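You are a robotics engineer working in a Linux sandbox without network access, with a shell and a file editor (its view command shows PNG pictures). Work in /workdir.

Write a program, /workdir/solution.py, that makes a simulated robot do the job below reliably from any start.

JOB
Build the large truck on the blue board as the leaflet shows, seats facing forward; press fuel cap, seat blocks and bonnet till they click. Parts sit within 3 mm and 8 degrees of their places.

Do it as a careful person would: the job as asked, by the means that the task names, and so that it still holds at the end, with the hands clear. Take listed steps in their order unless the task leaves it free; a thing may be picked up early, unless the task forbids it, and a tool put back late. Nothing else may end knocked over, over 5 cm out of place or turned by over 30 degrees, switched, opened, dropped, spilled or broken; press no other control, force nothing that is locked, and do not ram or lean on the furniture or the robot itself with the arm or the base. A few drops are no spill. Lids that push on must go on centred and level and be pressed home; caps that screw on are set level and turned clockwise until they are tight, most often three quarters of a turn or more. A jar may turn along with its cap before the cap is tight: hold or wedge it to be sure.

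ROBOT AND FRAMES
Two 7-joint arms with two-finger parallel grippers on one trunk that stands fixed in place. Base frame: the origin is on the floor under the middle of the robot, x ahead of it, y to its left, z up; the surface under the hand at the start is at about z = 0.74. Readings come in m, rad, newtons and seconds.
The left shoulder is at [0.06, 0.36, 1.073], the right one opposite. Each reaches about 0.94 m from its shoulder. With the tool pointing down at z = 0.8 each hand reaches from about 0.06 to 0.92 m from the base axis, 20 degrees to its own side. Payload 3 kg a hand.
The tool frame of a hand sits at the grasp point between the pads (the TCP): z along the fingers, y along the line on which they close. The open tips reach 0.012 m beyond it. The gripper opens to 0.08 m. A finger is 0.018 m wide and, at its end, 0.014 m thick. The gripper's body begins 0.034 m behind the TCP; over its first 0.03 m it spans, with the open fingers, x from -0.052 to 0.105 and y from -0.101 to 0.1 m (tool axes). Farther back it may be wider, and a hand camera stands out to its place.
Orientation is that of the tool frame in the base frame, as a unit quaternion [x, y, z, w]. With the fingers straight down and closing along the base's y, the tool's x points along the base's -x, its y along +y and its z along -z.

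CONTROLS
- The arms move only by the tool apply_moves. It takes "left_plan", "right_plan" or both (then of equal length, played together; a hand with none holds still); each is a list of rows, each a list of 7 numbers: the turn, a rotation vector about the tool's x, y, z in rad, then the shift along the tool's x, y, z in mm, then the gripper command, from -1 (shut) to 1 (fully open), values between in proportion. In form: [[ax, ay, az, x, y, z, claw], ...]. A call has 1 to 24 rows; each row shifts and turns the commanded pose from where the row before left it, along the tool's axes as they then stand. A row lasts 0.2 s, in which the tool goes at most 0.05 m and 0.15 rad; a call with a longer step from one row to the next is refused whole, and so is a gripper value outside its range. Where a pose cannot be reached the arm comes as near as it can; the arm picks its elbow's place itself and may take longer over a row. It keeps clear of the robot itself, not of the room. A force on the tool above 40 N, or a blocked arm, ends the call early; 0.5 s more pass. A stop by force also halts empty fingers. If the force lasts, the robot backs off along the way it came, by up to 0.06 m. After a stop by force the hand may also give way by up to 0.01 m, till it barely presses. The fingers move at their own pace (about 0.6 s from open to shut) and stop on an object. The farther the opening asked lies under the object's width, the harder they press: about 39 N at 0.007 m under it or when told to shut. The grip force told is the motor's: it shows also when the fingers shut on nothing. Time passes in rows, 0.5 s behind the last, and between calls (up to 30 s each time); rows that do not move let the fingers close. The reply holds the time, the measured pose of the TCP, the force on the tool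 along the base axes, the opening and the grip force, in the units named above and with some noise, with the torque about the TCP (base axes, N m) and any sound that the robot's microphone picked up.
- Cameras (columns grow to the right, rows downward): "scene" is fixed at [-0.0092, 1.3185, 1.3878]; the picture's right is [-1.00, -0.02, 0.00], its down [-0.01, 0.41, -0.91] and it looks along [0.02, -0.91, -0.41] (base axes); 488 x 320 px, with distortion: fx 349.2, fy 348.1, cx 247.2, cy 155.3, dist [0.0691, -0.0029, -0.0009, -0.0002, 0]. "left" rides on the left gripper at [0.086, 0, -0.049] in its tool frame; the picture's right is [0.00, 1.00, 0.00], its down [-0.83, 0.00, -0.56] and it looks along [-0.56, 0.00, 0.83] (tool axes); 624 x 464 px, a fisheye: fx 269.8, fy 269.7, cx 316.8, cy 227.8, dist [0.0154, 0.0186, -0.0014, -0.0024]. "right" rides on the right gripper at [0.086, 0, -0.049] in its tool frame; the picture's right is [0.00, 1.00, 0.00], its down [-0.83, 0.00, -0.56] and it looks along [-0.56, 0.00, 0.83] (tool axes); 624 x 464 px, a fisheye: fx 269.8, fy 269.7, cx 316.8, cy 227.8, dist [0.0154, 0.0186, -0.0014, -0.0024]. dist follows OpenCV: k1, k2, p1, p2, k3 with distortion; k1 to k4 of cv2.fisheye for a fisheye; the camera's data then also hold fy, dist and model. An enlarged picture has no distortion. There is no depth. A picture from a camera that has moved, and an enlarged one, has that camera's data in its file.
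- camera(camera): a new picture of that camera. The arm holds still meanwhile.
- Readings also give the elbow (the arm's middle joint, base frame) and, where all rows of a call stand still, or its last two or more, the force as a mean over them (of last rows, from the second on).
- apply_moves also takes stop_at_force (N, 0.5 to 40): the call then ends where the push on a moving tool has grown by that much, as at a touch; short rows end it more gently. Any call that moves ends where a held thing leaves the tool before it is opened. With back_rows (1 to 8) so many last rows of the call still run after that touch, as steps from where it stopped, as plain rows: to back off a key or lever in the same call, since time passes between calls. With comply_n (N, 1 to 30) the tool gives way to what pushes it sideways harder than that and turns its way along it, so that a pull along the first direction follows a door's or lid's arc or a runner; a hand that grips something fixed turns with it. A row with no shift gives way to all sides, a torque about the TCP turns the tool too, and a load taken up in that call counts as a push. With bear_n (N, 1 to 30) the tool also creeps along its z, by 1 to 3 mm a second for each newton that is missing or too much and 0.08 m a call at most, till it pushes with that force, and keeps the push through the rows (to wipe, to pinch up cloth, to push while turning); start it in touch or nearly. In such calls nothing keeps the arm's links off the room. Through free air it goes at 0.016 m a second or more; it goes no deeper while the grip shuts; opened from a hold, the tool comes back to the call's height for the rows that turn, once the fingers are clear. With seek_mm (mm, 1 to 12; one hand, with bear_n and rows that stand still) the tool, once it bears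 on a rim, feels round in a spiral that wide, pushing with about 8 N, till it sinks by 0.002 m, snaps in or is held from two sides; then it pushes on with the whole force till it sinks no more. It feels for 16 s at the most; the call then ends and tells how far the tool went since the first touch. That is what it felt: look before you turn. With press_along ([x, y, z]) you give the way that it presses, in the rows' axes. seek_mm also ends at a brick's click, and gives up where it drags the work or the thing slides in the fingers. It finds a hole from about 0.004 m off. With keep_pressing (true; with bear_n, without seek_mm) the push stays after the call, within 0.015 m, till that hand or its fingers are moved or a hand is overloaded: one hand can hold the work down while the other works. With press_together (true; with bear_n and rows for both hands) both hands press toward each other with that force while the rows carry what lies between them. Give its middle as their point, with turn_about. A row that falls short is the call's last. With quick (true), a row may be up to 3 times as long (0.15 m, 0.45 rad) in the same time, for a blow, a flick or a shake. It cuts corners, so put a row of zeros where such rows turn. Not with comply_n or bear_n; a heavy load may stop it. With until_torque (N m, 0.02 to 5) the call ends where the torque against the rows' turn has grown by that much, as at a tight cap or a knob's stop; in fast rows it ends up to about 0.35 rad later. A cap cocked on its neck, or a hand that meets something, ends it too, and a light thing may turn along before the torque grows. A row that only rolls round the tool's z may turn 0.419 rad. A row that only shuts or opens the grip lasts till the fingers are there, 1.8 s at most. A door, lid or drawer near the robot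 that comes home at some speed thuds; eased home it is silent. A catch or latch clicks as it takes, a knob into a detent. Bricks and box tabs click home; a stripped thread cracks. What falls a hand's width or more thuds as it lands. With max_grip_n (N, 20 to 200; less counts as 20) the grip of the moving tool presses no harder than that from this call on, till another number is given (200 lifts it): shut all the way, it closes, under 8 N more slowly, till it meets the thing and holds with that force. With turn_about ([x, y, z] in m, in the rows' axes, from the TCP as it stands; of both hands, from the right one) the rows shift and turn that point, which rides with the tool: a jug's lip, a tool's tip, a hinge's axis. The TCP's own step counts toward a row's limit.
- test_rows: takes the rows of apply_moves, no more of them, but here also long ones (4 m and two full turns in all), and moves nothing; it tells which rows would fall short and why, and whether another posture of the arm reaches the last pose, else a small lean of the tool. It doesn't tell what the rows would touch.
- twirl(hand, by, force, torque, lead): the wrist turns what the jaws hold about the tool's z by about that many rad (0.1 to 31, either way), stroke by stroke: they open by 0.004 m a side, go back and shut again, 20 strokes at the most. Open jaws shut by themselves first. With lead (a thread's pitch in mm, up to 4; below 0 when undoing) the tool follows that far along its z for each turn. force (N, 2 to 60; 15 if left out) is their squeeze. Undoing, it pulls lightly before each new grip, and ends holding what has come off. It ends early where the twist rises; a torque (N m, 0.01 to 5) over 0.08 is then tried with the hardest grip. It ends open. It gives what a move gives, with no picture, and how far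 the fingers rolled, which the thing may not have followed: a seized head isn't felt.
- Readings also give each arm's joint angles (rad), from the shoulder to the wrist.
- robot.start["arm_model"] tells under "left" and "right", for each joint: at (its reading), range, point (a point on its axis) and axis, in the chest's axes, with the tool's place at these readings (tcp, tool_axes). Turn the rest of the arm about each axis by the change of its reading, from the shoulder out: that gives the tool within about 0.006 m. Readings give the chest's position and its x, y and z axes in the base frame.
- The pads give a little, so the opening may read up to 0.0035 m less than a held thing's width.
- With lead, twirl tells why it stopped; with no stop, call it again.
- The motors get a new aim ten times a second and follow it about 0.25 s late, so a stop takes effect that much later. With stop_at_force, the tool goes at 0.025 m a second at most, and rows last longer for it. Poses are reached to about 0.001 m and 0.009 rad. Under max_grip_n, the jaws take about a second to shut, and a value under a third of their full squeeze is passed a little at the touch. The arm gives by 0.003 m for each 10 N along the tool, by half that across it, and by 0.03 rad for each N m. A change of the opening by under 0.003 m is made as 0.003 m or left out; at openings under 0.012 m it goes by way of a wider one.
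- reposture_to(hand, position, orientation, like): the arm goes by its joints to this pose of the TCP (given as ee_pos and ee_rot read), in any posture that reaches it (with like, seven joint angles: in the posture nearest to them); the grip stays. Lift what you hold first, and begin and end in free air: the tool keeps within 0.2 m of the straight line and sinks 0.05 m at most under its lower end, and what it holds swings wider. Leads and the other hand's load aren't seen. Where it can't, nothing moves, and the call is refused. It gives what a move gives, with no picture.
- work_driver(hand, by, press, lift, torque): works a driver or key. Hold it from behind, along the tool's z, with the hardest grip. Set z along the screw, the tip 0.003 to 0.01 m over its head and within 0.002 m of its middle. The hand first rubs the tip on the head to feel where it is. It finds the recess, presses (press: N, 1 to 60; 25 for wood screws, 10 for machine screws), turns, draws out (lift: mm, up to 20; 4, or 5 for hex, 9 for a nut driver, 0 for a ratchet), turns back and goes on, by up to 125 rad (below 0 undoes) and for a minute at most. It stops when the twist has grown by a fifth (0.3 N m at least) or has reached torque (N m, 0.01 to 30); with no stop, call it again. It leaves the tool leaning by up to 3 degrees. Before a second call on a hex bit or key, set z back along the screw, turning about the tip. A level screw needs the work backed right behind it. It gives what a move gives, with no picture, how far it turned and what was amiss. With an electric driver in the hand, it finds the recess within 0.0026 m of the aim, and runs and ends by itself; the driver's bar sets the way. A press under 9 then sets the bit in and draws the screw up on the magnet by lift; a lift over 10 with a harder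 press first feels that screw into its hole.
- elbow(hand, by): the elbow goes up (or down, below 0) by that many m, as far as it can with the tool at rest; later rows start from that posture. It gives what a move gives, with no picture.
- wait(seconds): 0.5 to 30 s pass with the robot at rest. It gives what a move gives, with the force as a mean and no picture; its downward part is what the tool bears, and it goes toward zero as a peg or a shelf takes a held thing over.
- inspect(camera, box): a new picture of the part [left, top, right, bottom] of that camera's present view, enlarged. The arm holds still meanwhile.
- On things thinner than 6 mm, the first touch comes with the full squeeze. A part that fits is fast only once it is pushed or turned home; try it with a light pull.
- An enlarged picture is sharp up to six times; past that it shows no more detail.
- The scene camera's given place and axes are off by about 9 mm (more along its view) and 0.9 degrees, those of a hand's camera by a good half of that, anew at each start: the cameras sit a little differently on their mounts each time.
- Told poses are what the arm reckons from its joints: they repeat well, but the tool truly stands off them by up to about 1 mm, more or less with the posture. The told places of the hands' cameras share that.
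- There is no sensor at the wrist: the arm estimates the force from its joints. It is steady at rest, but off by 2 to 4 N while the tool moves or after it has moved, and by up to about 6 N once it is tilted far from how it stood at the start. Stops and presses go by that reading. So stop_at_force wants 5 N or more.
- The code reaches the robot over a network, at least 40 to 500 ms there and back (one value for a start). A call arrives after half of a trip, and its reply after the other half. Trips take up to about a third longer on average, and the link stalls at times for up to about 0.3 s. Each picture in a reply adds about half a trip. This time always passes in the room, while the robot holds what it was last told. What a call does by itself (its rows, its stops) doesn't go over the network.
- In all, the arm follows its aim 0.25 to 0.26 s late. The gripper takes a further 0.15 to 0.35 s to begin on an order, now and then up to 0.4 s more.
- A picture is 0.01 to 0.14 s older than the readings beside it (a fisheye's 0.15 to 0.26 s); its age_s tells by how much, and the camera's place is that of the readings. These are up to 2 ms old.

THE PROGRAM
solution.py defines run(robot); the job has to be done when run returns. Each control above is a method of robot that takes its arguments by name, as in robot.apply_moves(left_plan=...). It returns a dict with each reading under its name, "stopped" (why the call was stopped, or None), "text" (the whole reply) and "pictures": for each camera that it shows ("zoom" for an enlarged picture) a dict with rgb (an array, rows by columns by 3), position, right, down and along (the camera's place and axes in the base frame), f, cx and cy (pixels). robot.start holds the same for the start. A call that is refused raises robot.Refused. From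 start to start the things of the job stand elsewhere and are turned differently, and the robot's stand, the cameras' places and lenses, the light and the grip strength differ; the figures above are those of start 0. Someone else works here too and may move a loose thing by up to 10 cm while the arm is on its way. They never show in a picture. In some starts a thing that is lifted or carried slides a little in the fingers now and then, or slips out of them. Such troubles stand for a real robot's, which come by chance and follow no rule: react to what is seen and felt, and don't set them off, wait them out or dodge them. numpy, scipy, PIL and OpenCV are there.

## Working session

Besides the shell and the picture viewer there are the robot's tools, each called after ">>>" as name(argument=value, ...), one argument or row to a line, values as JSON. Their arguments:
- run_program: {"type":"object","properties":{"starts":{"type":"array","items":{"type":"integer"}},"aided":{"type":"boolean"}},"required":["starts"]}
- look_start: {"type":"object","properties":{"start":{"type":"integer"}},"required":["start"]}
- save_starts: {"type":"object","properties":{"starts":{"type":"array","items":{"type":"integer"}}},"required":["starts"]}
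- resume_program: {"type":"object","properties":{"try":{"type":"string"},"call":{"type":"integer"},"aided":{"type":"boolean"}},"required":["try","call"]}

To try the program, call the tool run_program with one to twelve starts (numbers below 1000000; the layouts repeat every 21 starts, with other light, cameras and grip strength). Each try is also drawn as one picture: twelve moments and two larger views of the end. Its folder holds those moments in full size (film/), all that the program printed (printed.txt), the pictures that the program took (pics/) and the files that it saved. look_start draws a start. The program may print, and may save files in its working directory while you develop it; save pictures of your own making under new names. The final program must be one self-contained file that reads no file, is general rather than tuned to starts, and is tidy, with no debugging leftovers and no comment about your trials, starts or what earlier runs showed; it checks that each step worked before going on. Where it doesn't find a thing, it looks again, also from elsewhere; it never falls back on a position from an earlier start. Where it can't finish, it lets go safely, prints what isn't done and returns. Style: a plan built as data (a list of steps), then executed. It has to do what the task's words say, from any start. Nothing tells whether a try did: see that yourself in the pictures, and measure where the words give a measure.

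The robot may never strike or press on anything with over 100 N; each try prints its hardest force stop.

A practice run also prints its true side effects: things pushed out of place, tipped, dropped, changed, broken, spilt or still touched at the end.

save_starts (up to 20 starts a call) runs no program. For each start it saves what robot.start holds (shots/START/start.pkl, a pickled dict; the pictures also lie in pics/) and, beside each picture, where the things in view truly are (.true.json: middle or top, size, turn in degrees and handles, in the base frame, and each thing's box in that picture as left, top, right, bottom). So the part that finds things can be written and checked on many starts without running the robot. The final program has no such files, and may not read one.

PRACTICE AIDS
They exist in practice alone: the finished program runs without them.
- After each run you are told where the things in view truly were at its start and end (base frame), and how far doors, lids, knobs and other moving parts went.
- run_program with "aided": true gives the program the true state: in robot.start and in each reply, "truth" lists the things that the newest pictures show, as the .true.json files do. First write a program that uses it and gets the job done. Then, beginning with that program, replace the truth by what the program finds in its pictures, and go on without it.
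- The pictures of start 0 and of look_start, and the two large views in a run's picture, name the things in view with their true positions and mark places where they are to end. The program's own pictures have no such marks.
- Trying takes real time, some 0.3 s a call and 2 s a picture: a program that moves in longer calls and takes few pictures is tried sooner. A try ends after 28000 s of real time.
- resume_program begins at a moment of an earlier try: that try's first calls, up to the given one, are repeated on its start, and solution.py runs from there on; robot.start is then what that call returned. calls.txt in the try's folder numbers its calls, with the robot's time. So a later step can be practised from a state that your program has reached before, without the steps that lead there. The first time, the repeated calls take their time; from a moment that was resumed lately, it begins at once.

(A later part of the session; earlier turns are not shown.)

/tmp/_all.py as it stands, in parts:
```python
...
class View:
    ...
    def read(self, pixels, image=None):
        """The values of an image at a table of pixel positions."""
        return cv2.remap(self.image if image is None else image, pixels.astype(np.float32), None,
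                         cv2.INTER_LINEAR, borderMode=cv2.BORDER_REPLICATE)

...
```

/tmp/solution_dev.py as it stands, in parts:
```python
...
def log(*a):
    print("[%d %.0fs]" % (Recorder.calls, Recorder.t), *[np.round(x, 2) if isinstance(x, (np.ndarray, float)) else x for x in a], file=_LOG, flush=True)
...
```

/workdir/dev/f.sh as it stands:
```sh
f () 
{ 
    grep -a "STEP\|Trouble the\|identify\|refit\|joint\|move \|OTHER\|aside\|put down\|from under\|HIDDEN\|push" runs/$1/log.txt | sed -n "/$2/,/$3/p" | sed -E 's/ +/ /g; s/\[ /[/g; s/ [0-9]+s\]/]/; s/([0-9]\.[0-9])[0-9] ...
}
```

```bash
cd /workdir; cat src/j_plan.py
```

```text
# ---------------------------------------------------------------- the plan

@dataclass(eq=False)
class Step:
    """One part to be fitted, with its place in the truck's frame."""
    kind: str
    place: np.ndarray
    clicks: bool = False
    then_review: bool = False

    @property
    def places(self):
        """All the poses that fill the place equally well."""
        return self.place @ SYMMETRIES[self.kind]


PLAN = [
    Step("fuel cap", at(-88, -51, 66), clicks=True),
    *(Step("seat block", at(x, y, 32), clicks=True) for x, y in POCKETS),
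    Step("dashboard", at(51, 0, 32)),
    *(Step("seat", at(x, y, 50)) for x, y in POCKETS),
    Step("engine", at(106, 0, 46)),
    Step("bonnet", at(106.1, 0, 60.5), clicks=True),
    Step("back panel", at(-66.05, 0, 48)),
    Step("windscreen", at(66.05, 0, 48)),
    *(Step("door", at(x, y, 32), then_review=(x, y) == DOORWAYS[-1]) for x, y in DOORWAYS),
    Step("roof", at(0, 0, 100.6)),
    Step("spare tyre", at(-107, 0, 54), then_review=True),
]
MOST_ATTEMPTS = 12


def part_in_place(scene, step):
    """The part that lies in a step's place, else None."""
    return next((part for part in scene.lying(step.kind) if is_in_place(scene, step, part.pose)), None)


def open_steps(scene):
    parts = [part_in_place(scene, step) for step in PLAN]
    return [step for step, part in zip(PLAN, parts) if part is None or not part.built]


def fetch(scene, step):
    """Picks up a part for a step and returns the move that will take it to its place."""
    for _ in range(4):
        parts, target = [part for part in scene.lying(step.kind) if not part.built], scene.truck @ step.place
        if not parts:
            raise Trouble(f"no {step.kind} is to be seen")
        parts.sort(key=lambda part: (norm(part.centre - target[:3, 3]) > 0.06, part.failures, -part.centre[2]))
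        part = scene.current = next((part for part in parts[:-1] if best_move(scene, part, step.places)), parts[-1])
        views = measure(scene, part)
        move = best_move(scene, part, step.places)
        if move is not None and part.failures % 3 < 2:
            log("move", move.cost, [(g.arm.hand, round(g.width * 1e3), rep(g.grasp).round()) for g in move.grips])  #dev
            pick_up(scene, move.grips[0], part, views)
            return move
        make_room(scene, part, views)
        part.failures += part.failures % 3 == 2
    raise Trouble(f"there is no way to bring the {step.kind} to its place")


def move_in_hand(scene, step):
    """A way to go on with a part that is still in a hand, if that makes sense; else the part is laid down."""
    for arm in scene.arms:
        if arm.load:
            if arm.load.kind == step.kind and arm.load.failures < (5 if step.kind in STAND_POSES else 2):
                move = onward_move(scene, arm, step.places)
                if move is not None:
                    return move
            put_down(scene, arm)
    return None


def review(scene):
    """Looks over the parts that nothing holds fast in the truck; one that has been knocked counts as loose again."""
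    steps = [step for step in PLAN if not step.clicks and step not in open_steps(scene)]
    cab, views = moved(scene.truck, 70 * MM * UP), []
    for side in SIDES if steps else ():
        way = scene.truck[:3, :3] @ unit(np.array([-0.4, 0.45, 0]) * side + UP)
        views += views_from(scene, way, [cab], 0.26, 0.125)
    for step in steps:
        part = part_in_place(scene, step)
        shown = sum(len(visible_edges(view, part.shape, part.pose, scene.obstacles(part))) for view in views)
        log("review", part.kind, shown / len(part.shape.points))  #dev
        if shown > 0.3 * len(part.shape.points):
            part.built = False
            confirm(scene, part, step, views)
            count_as_built(scene, part, step)


def regain(scene):
    """After trouble: finds out what the hands still hold, frees them and looks for what is lost."""
    for arm in scene.arms:
        arm.ease_off()
        if arm.load and not arm.grips(arm.width):
            if arm.other.load is not arm.load:
                arm.load.lose(arm.pose[:3, 3])
            arm.load = arm.hold = None
    if not scene.free_arms():
        let_go(scene.arms[0])
    for arm in sorted(scene.arms, key=lambda arm: -arm.pose[2, 3]):
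        if arm.load:
            draw_up(arm, scene.way_up(arm))
        else:
            scene.rise_clear(arm)
    for part in scene.lost():
        if part.last_seen is not None and part.pose is None:
            point, part.last_seen = part.last_seen, None
            search_near(scene, point)


def carry_out(scene, step, after_trouble):
    """One attempt at a step. Its part may be in place already if the last attempt only seemed to fail."""
    part = part_in_place(scene, step)
    if part is not None and not step.clicks:
        confirm(scene, part, step)
        count_as_built(scene, part, step)
    else:
        move = move_in_hand(scene, step)
        if move is None and after_trouble:
            review(scene)
        deliver(scene, move or fetch(scene, step), step)
    if step.then_review:
        review(scene)


def build(scene):
    """Works on the first step that is open, until none is or that step has been tried too often."""
    attempts, after_trouble = collections.Counter(), False
    while open_steps(scene) and attempts[open_steps(scene)[0]] < MOST_ATTEMPTS:
        step = open_steps(scene)[0]
        attempts[step] += 1
        if attempts[step] == 1: checkpoint(scene, "s%d" % PLAN.index(step)); log("=== STEP", PLAN.index(step), step.kind)  #dev
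        if attempts[step] > 1: log("--- again", PLAN.index(step), step.kind)  #dev
        try:
            if after_trouble:
                regain(scene)
            else:
                for arm in scene.arms:
                    arm.misses.clear()
            if attempts[step] in (2, 5) and any(part.kind == step.kind for part in scene.lost()):
                survey(scene)
            carry_out(scene, step, after_trouble)
            after_trouble = False
        except SETBACKS as trouble:
            print(f"{step.kind}: {trouble}")
            log("Trouble", trouble, traceback.format_exc() if "refused" in str(trouble) or not isinstance(trouble, Trouble) else "")  #dev
            after_trouble = True
            if scene.current is not None:
                scene.current.failures += 1


def withdraw(scene):
    """Lays down whatever is still held and takes both hands out of the way."""
    for action in (put_down, Scene.rise_clear, Scene.park):
        for arm in scene.arms:
            try:
                if arm.load or action is not put_down:
                    action(scene, arm)
            except SETBACKS as trouble:
                print(f"withdrawing: {trouble}")


def run(robot):
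    scene = Scene(robot)
    try:
        calibrate(scene)
        survey(scene)
    except SETBACKS as trouble:
        print(f"Nothing is built: {trouble}")
        return
    build(scene)
    withdraw(scene)
    remaining = open_steps(scene)
    print("Not done: " + ", ".join(step.kind for step in remaining) if remaining else "The truck is built.")
```

```bash
cd /workdir; source dev/f.sh; f 032_start16 "STEP 14 " "STEP 18" | cut -c1-170 | head -190
```

```text
[519] === STEP 14 door
[521] refit door 0.6 [-1.6 3.7 -6.5 31.7 18.0 1.0]
[521] move 0.4 [('left', 4, ([0., -0., 59., -180., 0., -180.]))]
[526] refit door 0.5 [1.1 3.4 0.4 -16.6 -1.6 -0.9]
[564] === STEP 15 door
[566] refit door 0.0 False
[566] Trouble the door was not where it had been 
[574] identify door True 0.4 [-359.2 20.1 -0.0 0.4 0.1 0.8]
[581] refit door 0.7 [-0.1 1.5 0.1 0.9 14. -3.4]
[581] move 0.8 [('left', 4, ([-4., 0., 64., -180., 0., -180.]))]
[586] refit door 0.6 [0.3 1.6 1.4 2.3 -4.2 0.9]
[611] === STEP 16 door
[613] refit door 0.6 [-0.1 -0.1 0.9 5.7 -21.6 7.4]
[613] move 0.4 [('left', 4, ([0., -0., 59., -180., 0., -180.]))]
[618] refit door 0.5 [0.3 3.4 0.7 -0.2 -4.9 -0.1]
[715] Trouble the door did not go in 
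[779] === STEP 17 door
[781] refit door 0.6 [-0.3 -4.0 0.6 -8.5 15.4 -5.6]
[781] move 0.4 [('left', 4, ([0., 0., 64., -180., 0., -180.]))]
[786] refit door 0.6 [0.2 4.5 0.7 1.3 -10.9 -0.4]
[858] Trouble the door did not go in 
[908] === STEP 18 roof
```

```bash
cd /workdir; cat src/b_models.py; cat src/d_arms.py
```

```text
# ---------------------------------------------------------------- the kit
# Sizes are in millimetres. The truck's frame lies on the board under the truck's middle,
# with x toward its front and y to its left.

POCKETS = [(x, y) for x in (-38.0, 10.0) for y in (28.0, -28.0)]
DOORWAYS = [(x, y) for y in (57.5, -57.5) for x in (-28.0, 28.0)]
DOOR_STANDS = [(x, y) for x in (-245.0, -355.0) for y in (20.0, 85.0)]
SEAT_STANDS = [(x, -145.0) for x in (-140.0, -75.0, -10.0, 55.0)]
JAMBS = ((52.7, 55.2), (59.8, 62))
TABLE_LEVEL, TABLE_EDGE = -5.0, -226.0


def around(centre, half):
    return centre - half, centre + half


def truck_shape():
    pockets = [(around(x, 14.2), around(y, 15.2)) for x, y in POCKETS] + [((43.8, 58.2), 42.2)]
    solids = [box(60.4, 62, (20, 32)), *pierced(60.4, 55.2, (32, 37), pockets),
              box((71.6, 144.7), 40.6, (25, 44)), *pierced((71.6, 144.7), 40.6, (44, 66), [((71.6, 140.7), 36.9)]),
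              *pierced((79.1, 132.8), 21.9, (44, 51), [((83.7, 128.2), 17.25)]),
              box((-144.7, -71.6), 40.6, (25, 54)),
              *pierced((-144.7, -71.6), 40.6, (54, 66), [((-140.7, -71.6), 36.9)]),
              lathe((5, 53), (5, 67), (3.8, 70), pose=at(-107)),
              lathe((4.5, 66), (4.5, 71), (3.7, 72.5), pose=at(-88, -51))]
    for end in SIDES:
        solids += pierced((60.4 * end, 71.6 * end), 62, (48, 66), [((63.8 * end, 68.3 * end), 52.1)])
        solids += [box((60.4 * end, 71.6 * end), 62, (20, 48)), box((144.7 * end, 151 * end), 58, (22, 30))]
        for side in SIDES:
            solids += [box((71.6 * end, 144.7 * end), (40.6 * side, 62 * side), (58, 66)),
                       lathe((27, -10), (27, 10), pose=at(107 * end, 51 * side, 27, roll=90)),
                       box((53.3 * end, 60.4 * end), (55.2 * side, 59.8 * side), (32, 62))]
            solids += [box((49.3 * end, 60.4 * end), (a * side, b * side), (37, 62)) for a, b in JAMBS]
    for side in SIDES:
        solids += [box(60.4, (59.8 * side, 62 * side), (32, 37)), box(2.8, (55.2 * side, 59.8 * side), (32, 62))]
        solids += [box(6.8, (a * side, b * side), (37, 62)) for a, b in JAMBS]
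    return Shape(solids, spacing=3.0)


def stands_shape():
    solids = []
    for x, y in SEAT_STANDS:
        solids += pierced(18, 15, (0, 10), [(3.4, 7.4)], at(x, y))
    for x, y in DOOR_STANDS:
        solids += pierced(30, 7, (0, 10), [(25.6, 2.2)], at(x, y))
    for x in (-300.0, -377.0):
        solids += pierced(7, 57, (0, 10), [(2.4, 52.2)], at(x, -110))
    solids += pierced(12, 47, (0, 10), [(7.2, 42.2)], at(-230, -110))
    return Shape(solids, spacing=3.0)


BOARD_X, BOARD_Y = (-430.0, 430.0), (-200.0, 130.0)
TRUCK = truck_shape()
STANDS = stands_shape()
BOARD = Shape([box(BOARD_X, BOARD_Y, (TABLE_LEVEL, 0))], spacing=12.0)
LEAFLET = Shape([layers((212, (-3, 175), 0), (212, (145, 175), 265))], spacing=20.0)
LEAFLET_ZONE = Shape([layers((700, (155, 500), TABLE_LEVEL), (700, (305, 500), 262))], spacing=100.0)


def panel_shape(facing, windows):
    """A panel whose wings point along x times facing."""
    solids = [box(2, 52, (0, 58))]
    for side in SIDES:
        solids += [box(2, (52 * side, 60 * side), (16, 58)),
                   box((2 * facing, 11 * facing), (55 * side, 60 * side), (16, 58))]
    marks = [edge for side in SIDES for y, z in windows for edge in window(2 * side, y, z, side)]
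    return Shape(solids, marks, colour="wood")


def window(x, y, z, side, swap=False):
    """The straight parts of a rounded window frame on an upright face."""
    (y0, y1), (z0, z1) = span(y), span(z)
    lines = [[(x, y0 + 4, level), (x, y1 - 4, level)] for level in (z0, z1)]
    lines += [[(x, edge, z0 + 4), (x, edge, z1 - 4)] for edge in (y0, y1)]
    order = [1, 0, 2] if swap else [0, 1, 2]
    return [edge for line in lines
            for edge in outline(np.array(line)[:, order], np.array([side, 0, 0])[order], closed=False)]


SHAPES = {
    "door": Shape([box(25, 2, (0, 72))], colour="wood",
                  marks=[edge for side in SIDES for edge in window(2 * side, 18.8, (41, 66), side, swap=True)]),
    "back panel": panel_shape(1, [(20, (35, 50.5))]),
    "windscreen": panel_shape(-1, [((3, 47), (24, 52)), ((-47, -3), (24, 52))]),
    "seat": Shape([box(15, 16, (0, 8.8), bevel=2), box((-15, -8), 16, (8.8, 36.8), bevel=2),
                   box((-14.6, -8.8), 8, (36.8, 44.8), bevel=1.7), box(3, 7, (-9.1, 0))],
                  spacing=1.5, colour="green"),
    "fuel cap": Shape([lathe((8.4, 0), (8.4, 12.8), (7.3, 14))], circle(4.8, 0, -1), 1.5, "red"),
    "spare tyre": Shape([lathe((26.6, 0), (26.6, 20))], colour="grey",
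                        marks=circle(14.5, 19) + circle(14.5, 1, -1)),
    "dashboard": Shape([layers((6, 41, 0), (7, 42, 1), (7, 42, 26.2)), box((-9, 7), 44, (26.2, 42.3), bevel=2),
                        lathe((11.6, -0.5), (11.6, 0.5), pose=at(-15.5, 28, 42.2, pitch=-65))], colour="grey"),
    "engine": Shape([box(22, 17, (0, 13.3)), lathe((7.5, 13.3), (7.5, 18.5))]
                    + [box(20.2, (8 * side, 16.3 * side), (12, 18.4), bevel=1.5) for side in SIDES], colour="grey"),
    "roof": Shape([layers((72, 64, 0), (72, 64, 7.8), (68, 60, 10.2)), lathe((20, 10.2), (20, 22.2))],
                  spacing=3.0, colour="wood"),
    "bonnet": Shape([box(34, 36.5, (0, 6.5)), layers((34.6, 44, 6.5), (34.6, 44, 8.3), (32, 41.4, 10.7)),
                     box(20, 15, (9, 21), bevel=1.5)], colour="wood"),
    "seat block": Shape([layers((12.8, 13.8, 0), (14, 15, 1.2), (14, 15, 9)),
                         *pierced(14, 15, (9, 17.7), [(3.3, 7.3)])], spacing=1.5, colour="wood"),
}
COUNTS = {kind: 4 if kind in ("seat block", "seat", "door") else 1 for kind in SHAPES}
STAND_POSES = {"door": [at(x, y) for x, y in DOOR_STANDS],
               "back panel": [at(-300, -110)], "windscreen": [at(-377, -110)]}
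QUARTER_TURNS = Rotation.create_group("O").as_matrix()
LEANS = np.array([at(pitch=tilt) for tilt in (0, -4.5, 4.5)])
SPINS = [at(yaw=yaw) for yaw in range(0, 360, 15)]
SYMMETRIES = {kind: np.array(SPINS[::12] if kind in ("seat block", "engine", "bonnet", "door", "roof") else SPINS[:1])
              for kind in SHAPES}
SYMMETRIES["fuel cap"] = np.array(SPINS)
SYMMETRIES["spare tyre"] = np.array(SPINS + [spin @ at(z=20, roll=180) for spin in SPINS])


def apart(kind, pose, other):
    """How far a part's corners would have to move between two poses that may differ by a symmetry."""
    corners = np.array(list(itertools.product(*zip(SHAPES[kind].low, SHAPES[kind].high))))
    return norm(moved(pose @ SYMMETRIES[kind], corners) - moved(other, corners)).max(1).min()


# ---------------------------------------------------------------- the arms

FULL_OPENING = 80 * MM
TIP = 12 * MM
GIVE = 0.25 * MM
GRIP_FORCE, THIN = 20, 5 * MM
ROW_SHIFT, ROW_TURN, MOST_ROWS = 45 * MM, 0.14, 24
DOWN = np.diag([-1.0, 1.0, -1.0])
FINGER = Shape([layers((9, (0, 14.5), 12), (10.5, (0, 26), -21), (10.5, (0, 26), -34))], spacing=2.0)
PALM = Shape([layers((20, 103, -34), (30, 105, -70), (32, 105, -145)), box((-53, -20), 17, (-43, -80)),
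              box((73, 112), 14, (-47, -82)), layers(((73, 95), 12, -70), ((20, 40), 12, -85), ((20, 60), 12, -105)),
              lathe((48, -105), (60, -150), (60, -260), sides=12)], spacing=6.0)
FINGER_POINTS = np.vstack([FINGER.corners, FINGER.points, FINGER.skin[FINGER.skin_normals[:, 2] > 0.9]])[::2]
PALM_POINTS = np.vstack([PALM.corners, PALM.points[::2], PALM.skin[PALM.skin_normals[:, 2] > 0.5]])
PALM_FRONT = Shape(PALM.solids[:1], spacing=50.0)
LINK_RADIUS = 0.07
POSTURE = np.array([-0.5, 0.1, 0.55, 2.2, 0.0, 0.9, 0.0])


def finger_poses(opening):
    return [frame(np.multiply.outer(opening, (0, side / 2, 0)), np.diag([side, side, 1.0])) for side in SIDES]


def finger_points(opening):
    return np.concatenate([moved(finger, FINGER_POINTS) for finger in finger_poses(opening)], -2)


def hand_bodies(pose, opening):
    """The hand as (shape, pose) pairs."""
    return [(PALM, pose), *((FINGER, pose @ finger) for finger in finger_poses(opening))]


def backed(pose, distance):
    """The tool's pose, drawn back along its fingers."""
    return shifted(pose, -distance * pose[..., :3, 2])


def pointing(yaw, pitch=0.0):
    """The tool's rotation with the fingers down, pitched toward its camera and then yawed, in degrees."""
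    return at(yaw=yaw)[:3, :3] @ DOWN @ at(pitch=pitch)[:3, :3]


def lean_and_yaw(rotation):
    """Splits a rotation of the tool into a yaw, with the fingers down, and a lean that follows it."""
    fingers = rotation[..., 2]
    lean = unit(np.cross(fingers, UP)) * np.arccos(np.clip(-fingers[..., 2:], -1, 1))
    level = turn_matrix(-lean) @ rotation
    return lean, np.arctan2(-level[..., 1, 0], -level[..., 0, 0])


def camera_pose(picture):
    left, _, right = np.linalg.svd(np.stack([picture["right"], picture["down"], picture["along"]], 1))
    return frame(picture["position"], left @ right)


class Arm:
    """One arm with its hand and camera. Both arms share the latest readings and a list of sounds heard."""

    def __init__(self, robot, hand, readings, sounds):
        self.robot, self.hand, self.readings, self.sounds = robot, hand, readings, sounds
        self.side = 1 if hand == "left" else -1
        model = robot.start["arm_model"][hand]
        chest = frame(robot.start["chest position"], np.transpose(robot.start["chest axes"]))
        self.zero, self.limits = np.array(model["at"]), np.array(model["range"])
        self.axes = unit(np.array(model["axis"]) @ chest[:3, :3].T)
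        self.pivots = moved(chest, np.array(model["point"]))
        self.zero_pose = chest @ frame(model["tcp"], Rotation.from_matrix(np.transpose(model["tool_axes"])).as_matrix())
        self.lens = robot.start["pictures"][hand]
        self.mount = inverse(self.told) @ camera_pose(self.lens)
        self.mount_error = self.error = np.eye(4)
        self.white = np.zeros(3, np.float32)
        self.aim_opening = FULL_OPENING
        self.other = self.load = self.hold = self.width = None
        self.misses = []

    def reading(self, name):
        return np.array(self.readings[f"{self.hand}_{name}"], float)

    @property
    def told(self):
        return frame(self.reading("ee_pos"), Rotation.from_quat(self.reading("ee_rot")).as_matrix())

    @property
    def pose(self):
        """The tool's pose, corrected by what its camera last saw of the fixed things."""
        return self.error @ self.told

    @property
    def opening(self):
        return float(self.reading("opening"))

    @property
    def load_pose(self):
        return self.pose @ self.hold

    def bodies(self):
        return hand_bodies(self.pose, self.opening)

    def blockers(self):
        """What may hide things from this hand's camera."""
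        return [(PALM_FRONT, self.pose), *self.bodies()[1:], *self.other.bodies()]

    # kinematics

    def chain(self, joints):
        """For rows of joint angles: the tool's poses and the joints' axes and pivots."""
        pose, axes, pivots = frame(np.zeros((len(joints), 3))), [], []
        for axis, pivot, angles in zip(self.axes, self.pivots, (joints - self.zero).T):
            axes.append(pose[:, :3, :3] @ axis)
            pivots.append(pose[:, :3, :3] @ pivot + pose[:, :3, 3])
            turn = turn_matrix(angles[:, None] * axis)
            pose = pose @ frame(pivot - turn @ pivot, turn)
        return pose @ self.zero_pose, np.stack(axes, 1), np.stack(pivots, 1)

    def heading(self, poses):
        """The direction from the shoulder to the wrist."""
        reach = backed(poses, 0.21)[..., :3, 3] - self.pivots[0]
        return np.arctan2(reach[..., 1], reach[..., 0])

    def unwound(self, poses):
        """The lean and yaw of poses, the yaw counted within the wrist's range."""
        lean, yaw = lean_and_yaw(poses[..., :3, :3])
        return lean, nearest_angle(yaw, self.heading(poses) - self.side * np.pi / 4)

    def solve(self, poses):
        """Joint angles with the elbow up and a little out, and how awkward they are: infinite if out of reach."""
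        heading, sense = self.heading(poses), np.sign(self.axes[0, 2])
        joints = np.tile(POSTURE, (len(poses), 1))
        joints[:, 0] += sense * heading
        joints[:, 6] += sense * (heading - self.unwound(poses)[1])
        low, high = self.limits[:, 0] + 0.06, self.limits[:, 1] - 0.06
        for _ in range(20):
            reached, axes, pivots = self.chain(joints)
            miss = difference(poses, reached) * [1, 1, 1, 0.3, 0.3, 0.3]
            slopes = np.concatenate([np.cross(axes, reached[:, None, :3, 3] - pivots), 0.3 * axes], -1)
            wish = 0.3 * (np.clip(joints, low + 0.3, high - 0.3) - joints + (POSTURE - joints) * np.eye(7)[2])
            gram = np.swapaxes(slopes, 1, 2) @ slopes
            wanted = miss - (wish[:, None] @ slopes)[:, 0]
            step = wish + (slopes @ np.linalg.solve(gram + 3e-4 * np.eye(6), wanted[..., None]))[..., 0]
            joints = np.clip(joints + step / np.maximum(1, norm(step) / 0.6)[:, None], low, high)
        cramped = np.maximum(0, 1 - np.minimum(joints - low, high - joints) / 0.45)
        stretched = np.maximum(0, 1 - np.sqrt(np.abs(np.linalg.eigvalsh(gram)[:, 0])) / 0.09)
        awkward = 2 * (cramped ** 2).sum(1) + 4 * stretched ** 2 + 0.1 * joints[:, 4] ** 2
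        for missed in self.misses:
            awkward += 6 * (norm(difference(poses, missed) * [1, 1, 1, 0.15, 0.15, 0.15]) < 0.08)
        return joints, np.where(norm(miss) < 2 * MM, awkward, np.inf)

    def is_wound_up(self, stuck):
        """Whether the arm has drifted so that a joint is needlessly near its end, or at all if it is stuck."""
        joints = np.array([self.reading("joint angles"), self.solve(self.pose[None])[0][0]])
        spare, usual = np.abs(joints[..., None] - self.limits).min(-1)
        return ((spare < 0.22) & (usual > spare + 0.25)).any() or (stuck and np.ptp(joints, axis=0).max() > 0.9)

    def links(self, joints=None):
        """Points along the middle of the arm, from the elbow to the wrist's end."""
        joints = self.reading("joint angles")[None] if joints is None else joints
        poses, _, pivots = self.chain(joints)
        forearm = [pivots[:, 3] + share * (pivots[:, 4] - pivots[:, 3]) for share in np.linspace(0, 1, 7)]
        return np.stack([*forearm, backed(poses, 0.21)[:, :3, 3]], 1)

    # motion

    def line(self, start, goal, shift=ROW_SHIFT):
        """Poses, one row apart, from just after the start to the goal."""
        (lean, goal_lean), (yaw, goal_yaw) = self.unwound(np.array([start, goal]))
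        way = goal[:3, 3] - start[:3, 3]
        if norm(difference(self.pose, start)[3:]) < 0.05:
            twist = self.reading("joint angles")[[4, 6]].sum()
            yaw = nearest_angle(yaw, self.heading(start) - np.sign(self.axes[0, 2]) * twist)
        if norm(difference(goal, start)[3:]) < 0.3:
            goal_yaw = nearest_angle(goal_yaw, yaw)
        turn = norm(goal_lean - lean) + abs(goal_yaw - yaw)
        count = int(max(1, np.ceil(norm(way) / shift), np.ceil(turn / ROW_TURN)))
        share = np.arange(1, count + 1)[:, None] / count
        rotations = turn_matrix(lean + share * (goal_lean - lean)) @ turn_matrix((yaw + share * (goal_yaw - yaw)) * UP)
        return list(frame(start[:3, 3] + share * way, rotations @ DOWN))

    def rows(self, poses):
        steps = inverse(np.array([self.pose, *poses[:-1]])) @ np.array(poses)
        claws = np.full(len(steps), 2 * self.aim_opening / FULL_OPENING - 1)
        return np.c_[turn_vector(steps[:, :3, :3]), steps[:, :3, 3] / MM, claws].tolist()

    def call(self, control, **arguments):
        try:
            reply = getattr(self.robot, control)(**arguments)
        except self.robot.Refused as refusal:
            raise Trouble(f"the robot refused: {refusal}") from refusal
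        self.readings.update(reply)
        self.sounds += [reply["heard"]] if reply.get("heard") else []
        if reply.get("stopped") or "heard" in reply or any("reach" in k for k in reply) or "seek_mm" in arguments: log("  reply", self.hand, self.reading("force"), [l[:130] for l in reply["text"].splitlines() if not l.startswith(("left_", "right_", "chest", "head", "t:")) and "joints allow" not in l])  #dev
        return reply

    def follow(self, poses, **options):
        """Moves the tool through poses for as long as it keeps to them; returns why it was stopped, if it was."""
        rows = self.rows(poses)
        for first in range(0, len(rows), MOST_ROWS):
            if first and not self.is_at(poses[first - 1], 12 * MM):
                break
            reply = self.call("apply_moves", **{f"{self.hand}_plan": rows[first:first + MOST_ROWS]}, **options)
            if reply["stopped"]:
                return reply["stopped"]
        return None

    def is_at(self, goal, distance):
        miss = difference(goal, self.pose)
        return norm(miss[:3]) < distance and norm(miss[3:]) < 10 * distance

    def glide(self, goal, settle=1):
        """A short, gentle move through free air."""
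        return self.follow(self.line(self.pose, goal, 12 * MM) + [goal] * settle)

    def feel(self, goal, force=8.0, step=4 * MM, via=None):
        """A slow move that ends at a touch."""
        stops = [self.pose, goal] if via is None else [self.pose, via, goal]
        poses = [pose for start, end in zip(stops, stops[1:]) for pose in self.line(start, end, step)]
        return self.follow(poses, stop_at_force=force)

    def seek(self, force):
        """Feels round for a hole under the tool and pushes down into it."""
        return self.follow([self.pose] * 2, bear_n=force, seek_mm=2, press_along=(-self.pose[2, :3]).tolist())

    def ease_off(self):
        """Backs away from a push until the tool bears next to nothing."""
        for _ in range(3):
            push = self.reading("force")
            if norm(push) < 6:
                return
            self.follow([shifted(self.pose, GIVE * push)] * 2)

    def open_to(self, opening):
        self.aim_opening = float(np.clip(opening, 0, FULL_OPENING))
        self.follow([self.pose])

    def shut_on(self, width):
        """Grips gently. A limit on the force acts too late on thin things, so for them the opening does it."""
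        self.aim_opening = width - 2.5 * MM if width < THIN else 0.0
        self.follow([self.pose] * 2, max_grip_n=GRIP_FORCE)

    def grips(self, width):
        """Whether the fingers are held apart by something about this wide."""
        return self.opening > max(width / 2, width - 4.5 * MM)

    def has_clicked(self):
        return any("snap" in sound or "click" in sound for sound in self.sounds)

    # sight

    def fisheye(self, points, camera):
        """Where points show in the camera's own picture."""
        local = moved(inverse(camera), points)
        angle = np.arctan2(norm(local[..., :2]), local[..., 2])
        bent = angle * np.polyval([*self.lens["dist"][::-1], 1], angle ** 2)
        return [self.lens["cx"], self.lens["cy"]] + self.lens["f"] * bent[..., None] * unit(local[..., :2])

    def camera_at(self, eye, rotation):
        """The tool's pose that puts the camera at a point."""
        return frame(eye - rotation @ self.mount[:3, 3], rotation)

    def picture(self, points):
        """An enlarged view of the points."""
        size = np.array(self.lens["rgb"].shape[1::-1])
        pixels = np.clip(self.fisheye(points, self.told @ self.mount @ self.mount_error), 0, size)
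        side = np.clip(np.ptp(pixels, axis=0).max(), size[0] / 6, 0.7 * size[1])
        corner = np.clip((pixels.min(0) + pixels.max(0) - side) / 2, 0, size - side)
        corners = np.r_[corner, corner + side].astype(int).tolist()
        picture = self.call("inspect", camera=self.hand, box=corners)["pictures"]["zoom"]
        view = View(picture, camera_pose(picture) @ self.mount_error, self.white)
        view.blockers = self.blockers()
        return view
```

```bash
cd /workdir; cat dev/lg.sh; sed -n '/STEP 14 /,/STEP 15 /p' runs/032_start16/printed.txt | cut -c1-200 | head -60; echo ......; sed -n '/STEP 16 /,/STEP 17 /p' runs/032_start16/printed.txt | cut -c1-170 | grep -v "^\[.*\] *look\|vantage" | head -110
```

```text
#!/bin/bash
# lg.sh RUN from-regex to-regex [grep pattern]
sed -n "/$2/,/$3/p" runs/$1/log.txt | grep -E "${4:-STEP|move|closed|pass|line up|height|CHECK|reply|rouble|wound|unwind|aside|observer}" | grep -vE "reply.*\[.stopped in row [0-9]+ \((left|right) hand\): the force on the tool changed" | sed -E 's/\[ +/[/g; s/ +/ /g; s/ [0-9]+s\]/]/; s/., .stopped in row [0-9]+ \((left|right) hand\): the force on the tool changed.*//; s/the (left|right) tool went since the first touch/went/; s/stopped in row [0-9]+ \((left|right) hand\)//; s/\. / /g; s/([0-9]\.[0-9])[0-9]+ /\1 /g; s/array//g' | uniq | cut -c1-${W:-150}
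......
```

```bash
cd /workdir; W=190 bash dev/lg.sh 032_start16 "STEP 14 " "STEP 15 "; echo; W=190 bash dev/lg.sh 032_start16 "STEP 16 " "STEP 18 " | head -150
```

```text
[519] === STEP 14 door
[521] move 0.4 [('left', 4, ([0., -0., 59., -180., 0., -180.]))]
[528] closed 4.1 4.0 [0.1 -0 -0.0 0 -0.1 -0 ] 21.5
[535] line up [1.1 -1.3 86.3 -7.7 3.2 5.78]
[538] line up [0.2 -0.5 78.6 -5.5 -1.0 -4.3 ]
[541] line up [0.2 -0.7 72.3 0.1 -1.3 -7 ]
[545] line up [-0.7 0.4 34.2 -0.3 12.9 5.29]
[546] height [0.6 -0.4 29.0 2.5 -1.1 -3.25] [1.4 1 1.1]
[547] height [0.4 -0.1 28.7 2.5 -1.1 -3.25] [-1.1 0.8 1.9]
[550] line up [-0.2 0.0 89.2 6.5 -7.5 -4.75]
[553] line up [-0.2 -0.0 77.9 2.8 1.5 -1.48]
[556] line up [-0.2 0.9 33.7 9.6 7.4 0.97]
[558] height [0.6 -0.8 -0.2 1.1 -1.0 0.96] [-2.9 1.8 9.4]
[564] CHECK door 0.6 0.6 148 [-0.4 0.1 -0.0 2.5 5.1 -1.37]
[564] === STEP 15 door

[611] === STEP 16 door
[613] move 0.4 [('left', 4, ([0., -0., 59., -180., 0., -180.]))]
[620] closed 4.1 4.0 [0.1 0 -0.2 0 -2.5 -0 ] 20.5
[627] line up [-1.1 0.5 86.9 -7.3 13.0 0.97]
[630] line up [-0.5 0.4 78.2 -4.4 -0.3 -3.98]
[633] line up [-0.4 -0.6 72.9 -7.0 2.8 -6.28]
[637] line up [-0.2 0.7 72.9 0.8 -0.2 1.39]
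[641] line up [-0.0 0.5 72.2 7.7 -0.4 1.61]
[643] height [0.1 -0.2 72.1 0.6 -1.8 -4.08] [-0.5 -1.5 0.5]
[644] height [0.2 -0.4 71.9 4.9 -3.2 -4.07] [-0.4 -0.2 2.9]
[647] line up [0.1 0.5 87.2 8.9 -6.3 -3.37]
[650] line up [-0.0 0.1 78.7 -2.0 6.5 3.61]
[653] line up [0.1 0.2 71.9 0.1 8.0 2.44]
[657] line up [0.0 0.3 71.3 3.6 -6.9 -2.36]
[661] line up [-0.4 0.4 71.0 7.8 0.1 -3.33]
[663] height [0.9 0.4 71.2 -0.6 0.1 -3.36] [-1.5 0 4.6]
[664] height [1.2 -0.3 70.7 -0.6 0.1 -3.36] [-1.5 -0.7 2.3]
[665] reply left [-1.4 0 10.5] ['went: [0.0001, -0.0004, -0.0009]']
[666] height [0.5 1.2 70.1 0.7 1.6 22.1 ] [-0.4 -1 5.1]
[670] line up [-0.1 1.2 85.8 -8.6 0.4 26.14]
[673] line up [0.1 0.4 78.4 -6.4 1.0 -2.47]
[676] line up [-0.1 1.4 70.2 20.4 1.2 -0.91]
[680] line up [0.2 1.8 70.0 14.7 -0.3 -3.63]
[684] line up [0.2 1.4 69.9 27.8 -0.9 -3.35]
[686] height [-0.2 -0.8 70.4 1.0 -4.8 5.22] [-0.6 0.5 1.5]
[687] height [-0.1 -0.6 70.5 -1.8 0.7 6.45] [-1.5 2.5 4.1]
[688] reply left [0.1 0.3 7 ] ['went: [0.0, -0.0005, -0.0012]']
[690] height [-0.5 -0.4 69.6 -3.2 0.0 27.69] [0.1 -1.8 3.2]
[695] line up [-1.4 0.5 86.4 13.2 3.3 31.46]
[698] line up [0.2 0.5 78.2 12.2 1.6 7.31]
[701] line up [0.3 0.7 69.8 28.5 -0.2 -3.58]
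[705] line up [0.0 -0.2 70.4 3.4 -3.1 3.72]
[709] line up [-0.0 0.8 70.5 7.0 1.8 -4.71]
[711] height [0.0 -0.0 70.7 1.3 -0.3 5.34] [-0.5 -0.6 2.1]
[712] height [0.3 -0.1 70.3 4.2 -3.1 6.93] [-1.9 0.8 3.1]
[713] reply left [-1 -1.6 10.3] ['went: [-0.0003, 0.0007, -0.0009]']
[714] height [-0.8 0.4 69.3 5.5 -4.1 14.08] [-1.9 -1.4 4.6]
[715] Trouble the door did not go in 
[722] line up [0.1 0.5 87.9 16.3 5.3 0.96]
[725] line up [0.4 0.7 78.3 8.7 -2.6 2.87]
[728] line up [0.6 1.1 69.9 20.8 -3.4 4.8 ]
[732] line up [-0.4 0.5 70.0 10.3 5.4 1.03]
[736] line up [0.4 1.3 69.9 17.1 -7.5 4.18]
[738] height [0.1 -0.7 70.3 -4.0 4.8 -1.24] [-0.8 -0.8 2.1]
[739] height [0.3 -0.8 69.8 0.1 3.3 -1.11] [0.1 -1.6 3.5]
[742] line up [-0.4 -0 88.8 4.5 2.9 -0 ]
[745] line up [-0.0 0.2 77.6 -2.3 3.2 -7.46]
[748] line up [0.2 1.3 70.9 20.4 0.8 1.27]
[752] line up [0.4 1.9 71.3 32.3 0.4 7.91]
[756] line up [0.2 3.5 72.3 60.6 -8.6 -9.92]
[758] height [0.4 1.2 73.4 3.6 -1.3 -0.93] [-1.4 1.2 1.8]
[759] height [-0.2 -0.1 72 7.8 -2.7 -0.72] [-1.4 -0.1 0.9]
[760] reply left [-1.3 -3.8 8.6] ['went: [-0.0001, -0.0005, -0.0014]']
[761] height [-0.2 -0.5 27.9 -4.9 3.0 8.42] [-1 0.2 4.8]
[765] line up [-0.7 2.5 86.3 35.0 0.9 1.79]
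[768] line up [0.3 0.5 78.8 11.8 -4.9 1.04]
[771] line up [-0.5 -0.0 34.4 -3.7 3.2 -4.22]
[773] height [0.3 0.3 -0.0 -2.3 -4.2 -5.79] [-2 -1.1 1.2]
[779] CHECK door 0.6 0.6 164 [0.1 0.0 0.3 2.6 0.0 -3.25]
[779] === STEP 17 door
[781] move 0.4 [('left', 4, ([0., 0., 64., -180., 0., -180.]))]
[788] closed 4.1 4.0 [-0.0 0 0.1 0 2.0 -0 ] 21.0
[797] line up [-2.5 -2.4 88.0 -3.6 15.9 8.7 ]
[800] line up [0.2 0.4 78.1 -7.8 -3.1 -1.05]
[803] line up [0.9 0.4 33.9 -13.3 -4.1 -0.05]
[804] height [0.2 -0.8 29.5 0.8 -1.3 -1.41] [-1 1 1.3]
[805] height [0.1 -0.9 29.1 5.0 -2.7 0 ] [-0.4 -0.8 2.2]
[808] line up [0.1 -0.0 87.2 -4.0 -5.3 2.56]
[811] line up [-0.4 1.0 77.4 11.4 5.4 1.59]
[814] line up [-0.2 -0.7 34.7 1.2 0.6 -0.41]
[815] height [0.4 0.6 29.2 4.0 0.6 -0.4 ] [-0.2 0.4 1.8]
[816] height [0.6 0.0 28.9 6.8 -2.2 -0.43] [-0.1 -0.4 2.5]
[817] reply left [0 -5.5 10.4] ['went: [-0.001, 0.0004, -0.0016]']
[820] height [-1.1 -0.1 27.2 -5.9 1.5 47.68] [-0.1 -1.2 2.8]
[824] line up [-0.8 -0.3 87.7 4.0 4.2 45.23]
[827] line up [0.4 -0.0 77.9 -1.6 -3.4 1 ]
[830] line up [-0.0 0.1 34.5 -1.8 -0.7 -2.68]
[831] height [0.5 -0.6 27.0 3.8 -0.7 -2.66] [-1.4 -0.7 3.2]
[832] height [0.2 -0.6 26.5 6.6 2.0 -2.62] [-2.4 -0.9 2.9]
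[833] reply left [0.9 -2.4 9 ] ['went: [-0.0004, 0.0003, -0.0009]']
[834] height [-0.3 -1.0 25.4 1.0 -0.7 -5.49] [1 -3.2 4.9]
[838] line up [-1.0 1.0 86.4 6.4 4.3 0.17]
[841] line up [0.0 -0.1 78.2 5.4 -4.1 1.35]
[844] line up [0.4 0.9 67.6 10.0 -4.8 2.84]
[848] line up [-0.6 0.2 34.7 1.5 8.7 -21.46]
[852] line up [-0.2 0.2 33.8 0.8 0.4 10.46]
[853] height [-0.2 0.1 27.1 0.9 0.4 -2.28] [-1.8 -0.1 2.7]
[854] height [0.1 -1.2 26.3 0.8 -2.4 -2.28] [-1.6 -2.2 3.1]
[855] reply left [0 -5 7.6] ['went: [-0.0003, 0.0004, -0.0008]']
[857] height [0.0 -1.2 25.1 2.3 -1.0 0.55] [0.5 -2 5 ]
[858] Trouble the door did not go in 
[865] line up [-0.0 0.2 87.9 3.3 0.4 -2.49]
[868] line up [0.0 0.6 77.9 3.2 1.8 -2.1 ]
[871] line up [0.3 -0.5 34.3 1.8 -4.2 -4.63]
[872] height [0.4 -0.0 25.8 0.4 5.6 6.66] [-1.3 0.2 1 ]
[873] height [0.6 -0.1 25.7 3.2 5.6 8.09] [-1.4 -0.7 1.9]
[876] line up [-0.0 0.9 89.4 7.1 6.0 10.55]
[879] line up [0.2 0.4 77.6 12.9 -5.5 -9.26]
[883] line up [0.5 0.6 78.1 10.6 3.8 -5.2 ]
[886] line up [0.1 1.0 34.5 18.1 -2.6 2.77]
[890] line up [-1.3 1.7 34.9 32.7 16.2 -7.17]
[894] line up [0.4 1.9 34.6 29.5 -11.5 0.59]
[897] height [0.3 -0.2 0.4 -5.8 1.3 1.3 ] [-1.6 0.3 2.6]
[903] CHECK door 0.6 0.6 170 [0.1 0.3 0.1 2.9 5.3 -1.66]
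[908] CHECK dashboard 0.3 0.2 642 [0.3 1.0 -1.0 20.1 -3.7 2.02]
[908] CHECK seat 0.3 0.3 766 [-0.0 0.1 0.8 5.8 -3 2.75]
[908] CHECK seat 0.2 0.3 839 [0.3 0.6 -0.4 -4.7 -0.3 5.59]
[908] CHECK seat 0.2 0.2 768 [0.6 -0.0 -0.4 -17.6 -4.0 -5.03]
[908] CHECK seat 0.2 0.2 794 [0.3 0.6 -0.4 -8.9 1.8 2.24]
[908] CHECK back panel 0.3 0.2 453 [0.6 -0.0 -1.8 -17.6 -5.8 -4.38]
[908] CHECK windscreen 0.2 0.3 528 [0.4 2.4 -0.8 17.1 -6.8 -0.84]
[908] CHECK door 0.4 0.4 276 [0.5 -0.0 -0.5 -3.7 0.1 -3.48]
[908] CHECK door 0.4 0.4 328 [-0.4 0.4 -0.3 1.6 10.4 -3.5 ]
[908] CHECK door 0.5 0.5 326 [0.6 1.2 -0.5 -3.3 -6.2 0.56]
[908] CHECK door 0.4 0.5 270 [0.3 1.7 -0.7 0.3 2.0 -5.73]
[908] === STEP 18 roof
```

```bash
cd /workdir; export OMP_NUM_THREADS=1 OPENBLAS_NUM_THREADS=1; cat dev/rv.py | head -50; python3 dev/rv.py 032_start16 640 641 802 803 -n
```

```text
from rp import *
def scene_at(run,v):
    s=int(run.rsplit('start',1)[1]); st=pickle.load(open(run+'/start_small.pkl','rb'))
    class Rb: start=dict(st,pictures={k:dict(p,rgb=np.zeros(p['rgb'],np.uint8)) for k,p in st['pictures'].items()})
    sc=Scene(Rb); d=v.extra['state']; sc.site,sc.leaflet=d['site'],d['leaflet']; sc.truck=d.get('truck',d['site']); sc.arms[0].readings.update(d['readings'])
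    for p,q in zip(sc.parts,d['parts']): p.__dict__.update(q)
    for a,q in zip(sc.arms,d['arms']): a.__dict__.update(q); a.load=None if q['load'] is None else sc.parts[q['load']]
    return sc
def view_calls(run): return sorted(int(os.path.basename(f)[5:-4]) for f in glob.glob(run+'/view_[0-9]*.pkl'))
if __name__=='__main__':
    # rv.py RUN [-n] call... : overlays of what the program believed
    run='runs/'+sys.argv[1]; R=replies(run); C=view_calls(run); ims=[]; names=[]
    for c in [a for a in sys.argv[2:] if a[0]!='-']:
        c=min(C,key=lambda k:abs(k-int(c))); v=saved_view(run,c,R); sc=scene_at(run,v)
        ims.append(overlay(v,[] if '-n' in sys.argv else sc.obstacles())); names.append(str(c))
    sheet('/tmp/a.png',ims,names=names,sc=1 if len(ims)<3 else 0.7 if len(ims)<7 else 0.5)
def scene_cp(run,name,call=None,R=None):
    class V: extra=dict(state=pickle.load(open(f'{run}/cp_{name}.pkl','rb')))
    sc=scene_at(run,V)
    if call: sc.arms[0].readings.update((R or replies(run))[call-first_call(run)][2])
    return sc
```

View /tmp/a.png

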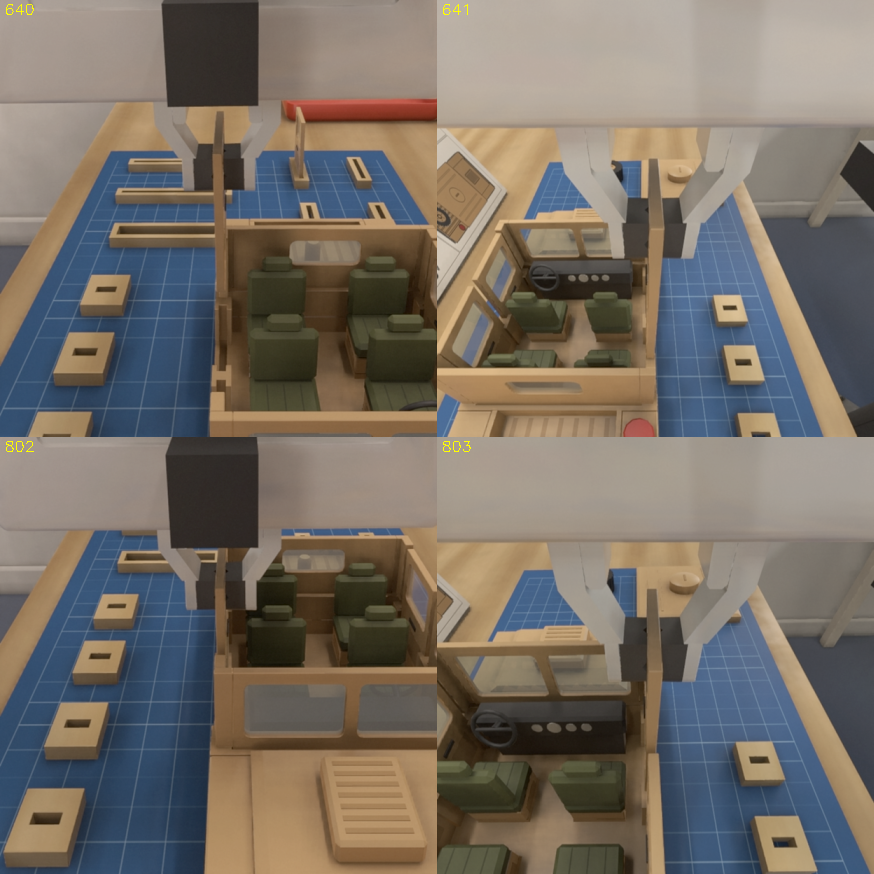

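```bash
cd /workdir; cat > /tmp/stat.py <<'E'
import re,glob,sys
for run in sorted(glob.glob('runs/02[478]_start*')+glob.glob('runs/03[2-9]_start*')):
    try: t=open(run+'/log.txt').read()
    except: continue
    out=[]
    for m in re.split(r'=== STEP ',t)[1:]:
        k=m.split()[0]
        hs=[float(re.findall(r'-?\d+\.?\d*',l.split('height')[1])[2]) for l in m.splitlines() if re.match(r'\[.*\] height',l)]
        if len(hs)>1: out.append(f"{k}:"+",".join(f"{h:.0f}" for h in hs[:14]))
    print(run[5:],' '.join(out))
E
python3 /tmp/stat.py; sed -n '/def take_vantage/,/^def \|^class /p' src/e_scene.py | head -80
```

```text
024_start3 0:2,2 1:2,2 2:1,1 3:1,1 4:1,1 5:-0,-0 6:1,1 7:0,0 8:0,0 9:1,1 10:-0,-0 11:1,1 12:-0,-0 13:1,1 14:0,0 15:1,1 16:-1,-1 17:-0,-0 18:-1,-1 19:1,1
024_start4 0:1,1 1:1,1 2:2,2 3:1,1 4:1,1 5:-0,-0 6:0,0 7:0,0 8:0,0 9:1,1 10:-0,-0 11:1,1 12:0,0 13:0,0 14:0,0 15:1,1 16:0,0 17:0,0 18:-0,-0 19:1,1
024_start5 0:2,2 1:1,1 2:1,1 3:6,4,0,0,0,2,2 4:-0,-0,5,4,4,4,-1,2,2 5:-1,-1 6:0,0 7:1,1 8:0,0 9:1,1 10:-0,-0 11:2,2 12:-0,-0 13:-0,-0 14:0,0 15:1,1 16:0,0 17:0,0 18:0,0 19:-1,-1
024_start6 0:1,1 1:2,2 2:1,1 3:1,1 4:1,1 5:0,0 6:0,0 7:1,1 8:0,0 9:1,1 10:-0,-0 11:1,1 12:0,0 13:-0,-0 14:0,0 15:0,0 16:0,0 17:-0,-0 18:-0,-0 19:0,0
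027_start7 5:-0,-0 6:0,0
028_start10 0:1,1 1:1,1 2:2,2 3:5,1 4:1,1 5:-0,-0 6:0,0 7:0,0 8:-1,-1 9:1,1 10:0,0 11:2,2 12:0,0 13:0,0 14:1,1 15:1,1 16:0,0 17:-0,-0 18:-0,-0 19:-0,-0
028_start11 0:2,2 1:1,1 2:2,2 3:4,1 4:1,1 5:0,0 6:1,1 7:1,1 8:1,1 9:1,1 10:-0,-0 11:1,1 12:0,0 13:0,0 14:1,1 15:-0,-0 16:0,0 17:-0,-0 18:-0,-0 19:0,0
028_start12 0:1,1 1:1,1 2:1,1 3:1,1 4:2,2 5:-0,-0 6:1,1 7:1,1 8:23,23,23,23,21,23,23,22,23,23,22,23,23,23
028_start13 0:1,1 1:1,1 2:2,2 3:1,1 4:2,2 5:-0,-0 6:1,1 7:0,0 8:0,0 9:1,1 10:-0,-0 11:4,1 12:0,0 13:1,1 14:0,0 15:0,0 16:-0,-0 17:1,1 18:-0,-0 19:0,0
032_start12 0:1,1 1:2,2 2:2,2 3:1,1 4:1,1 5:-0,-0 6:1,1 7:1,1 8:0,0 9:0,0 10:0,0 11:1,1 12:-0,-0 13:-0,-0 14:-0,-0 15:0,0 16:0,0 17:0,0 18:-1,-1 19:-0,-0
032_start14 0:2,2 1:2,2 2:1,1 3:1,1 4:1,1 5:-0,-0 6:1,1 7:-0,-0 8:1,1 9:0,0 10:-0,-0 11:2,2 12:-0,-0 13:0,0 14:1,1 15:0,0 16:0,0 17:0,0 18:-1,-1 19:0,0
032_start15 0:1,1 1:1,1 2:2,2 3:1,1 4:1,1 5:-0,-0 6:1,1 7:1,1 8:0,0 9:0,0 10:-0,-0 11:1,1 12:0,0 13:-0,-0 14:-0,-0 15:-0,-0 16:0,0 17:0,0 18:-0,-0 19:0,0
032_start16 0:1,1 1:4,2 2:1,1 3:1,1 4:1,1 5:0,0 6:0,0 7:0,0 8:1,1 9:0,0 10:0,0 11:1,1 12:0,0 13:-0,-0 14:29,29,-0,-0,-0 15:-0,-0 16:72,72,71,71,70,70,71,70,71,70,69,70,70,73 17:30,29,29,29,27,27,27,25,27,26,25,26,26,0 18:-1,-1 19:15,1
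    def take_vantage(self, arms, target, distance, rate):
        """Brings a camera to a good place, farther off if need be, and returns its arm."""
        for farther in (1, 1.2, 1.35):
            try:
                arm, pose = self.vantage(arms, target, farther * distance, rate)
                self.travel(arm, pose)
                return arm
            except Trouble:
                log("no vantage", farther, traceback.format_exc().splitlines()[-1])  #dev
                continue
        raise Trouble("no camera gets a view of the place")

    def view_of(self, target, distance, radius, rate):
        """Takes a view from a good place with a free hand."""
        return self.look(self.take_vantage(self.free_arms(), target, distance, rate), target, radius)
```

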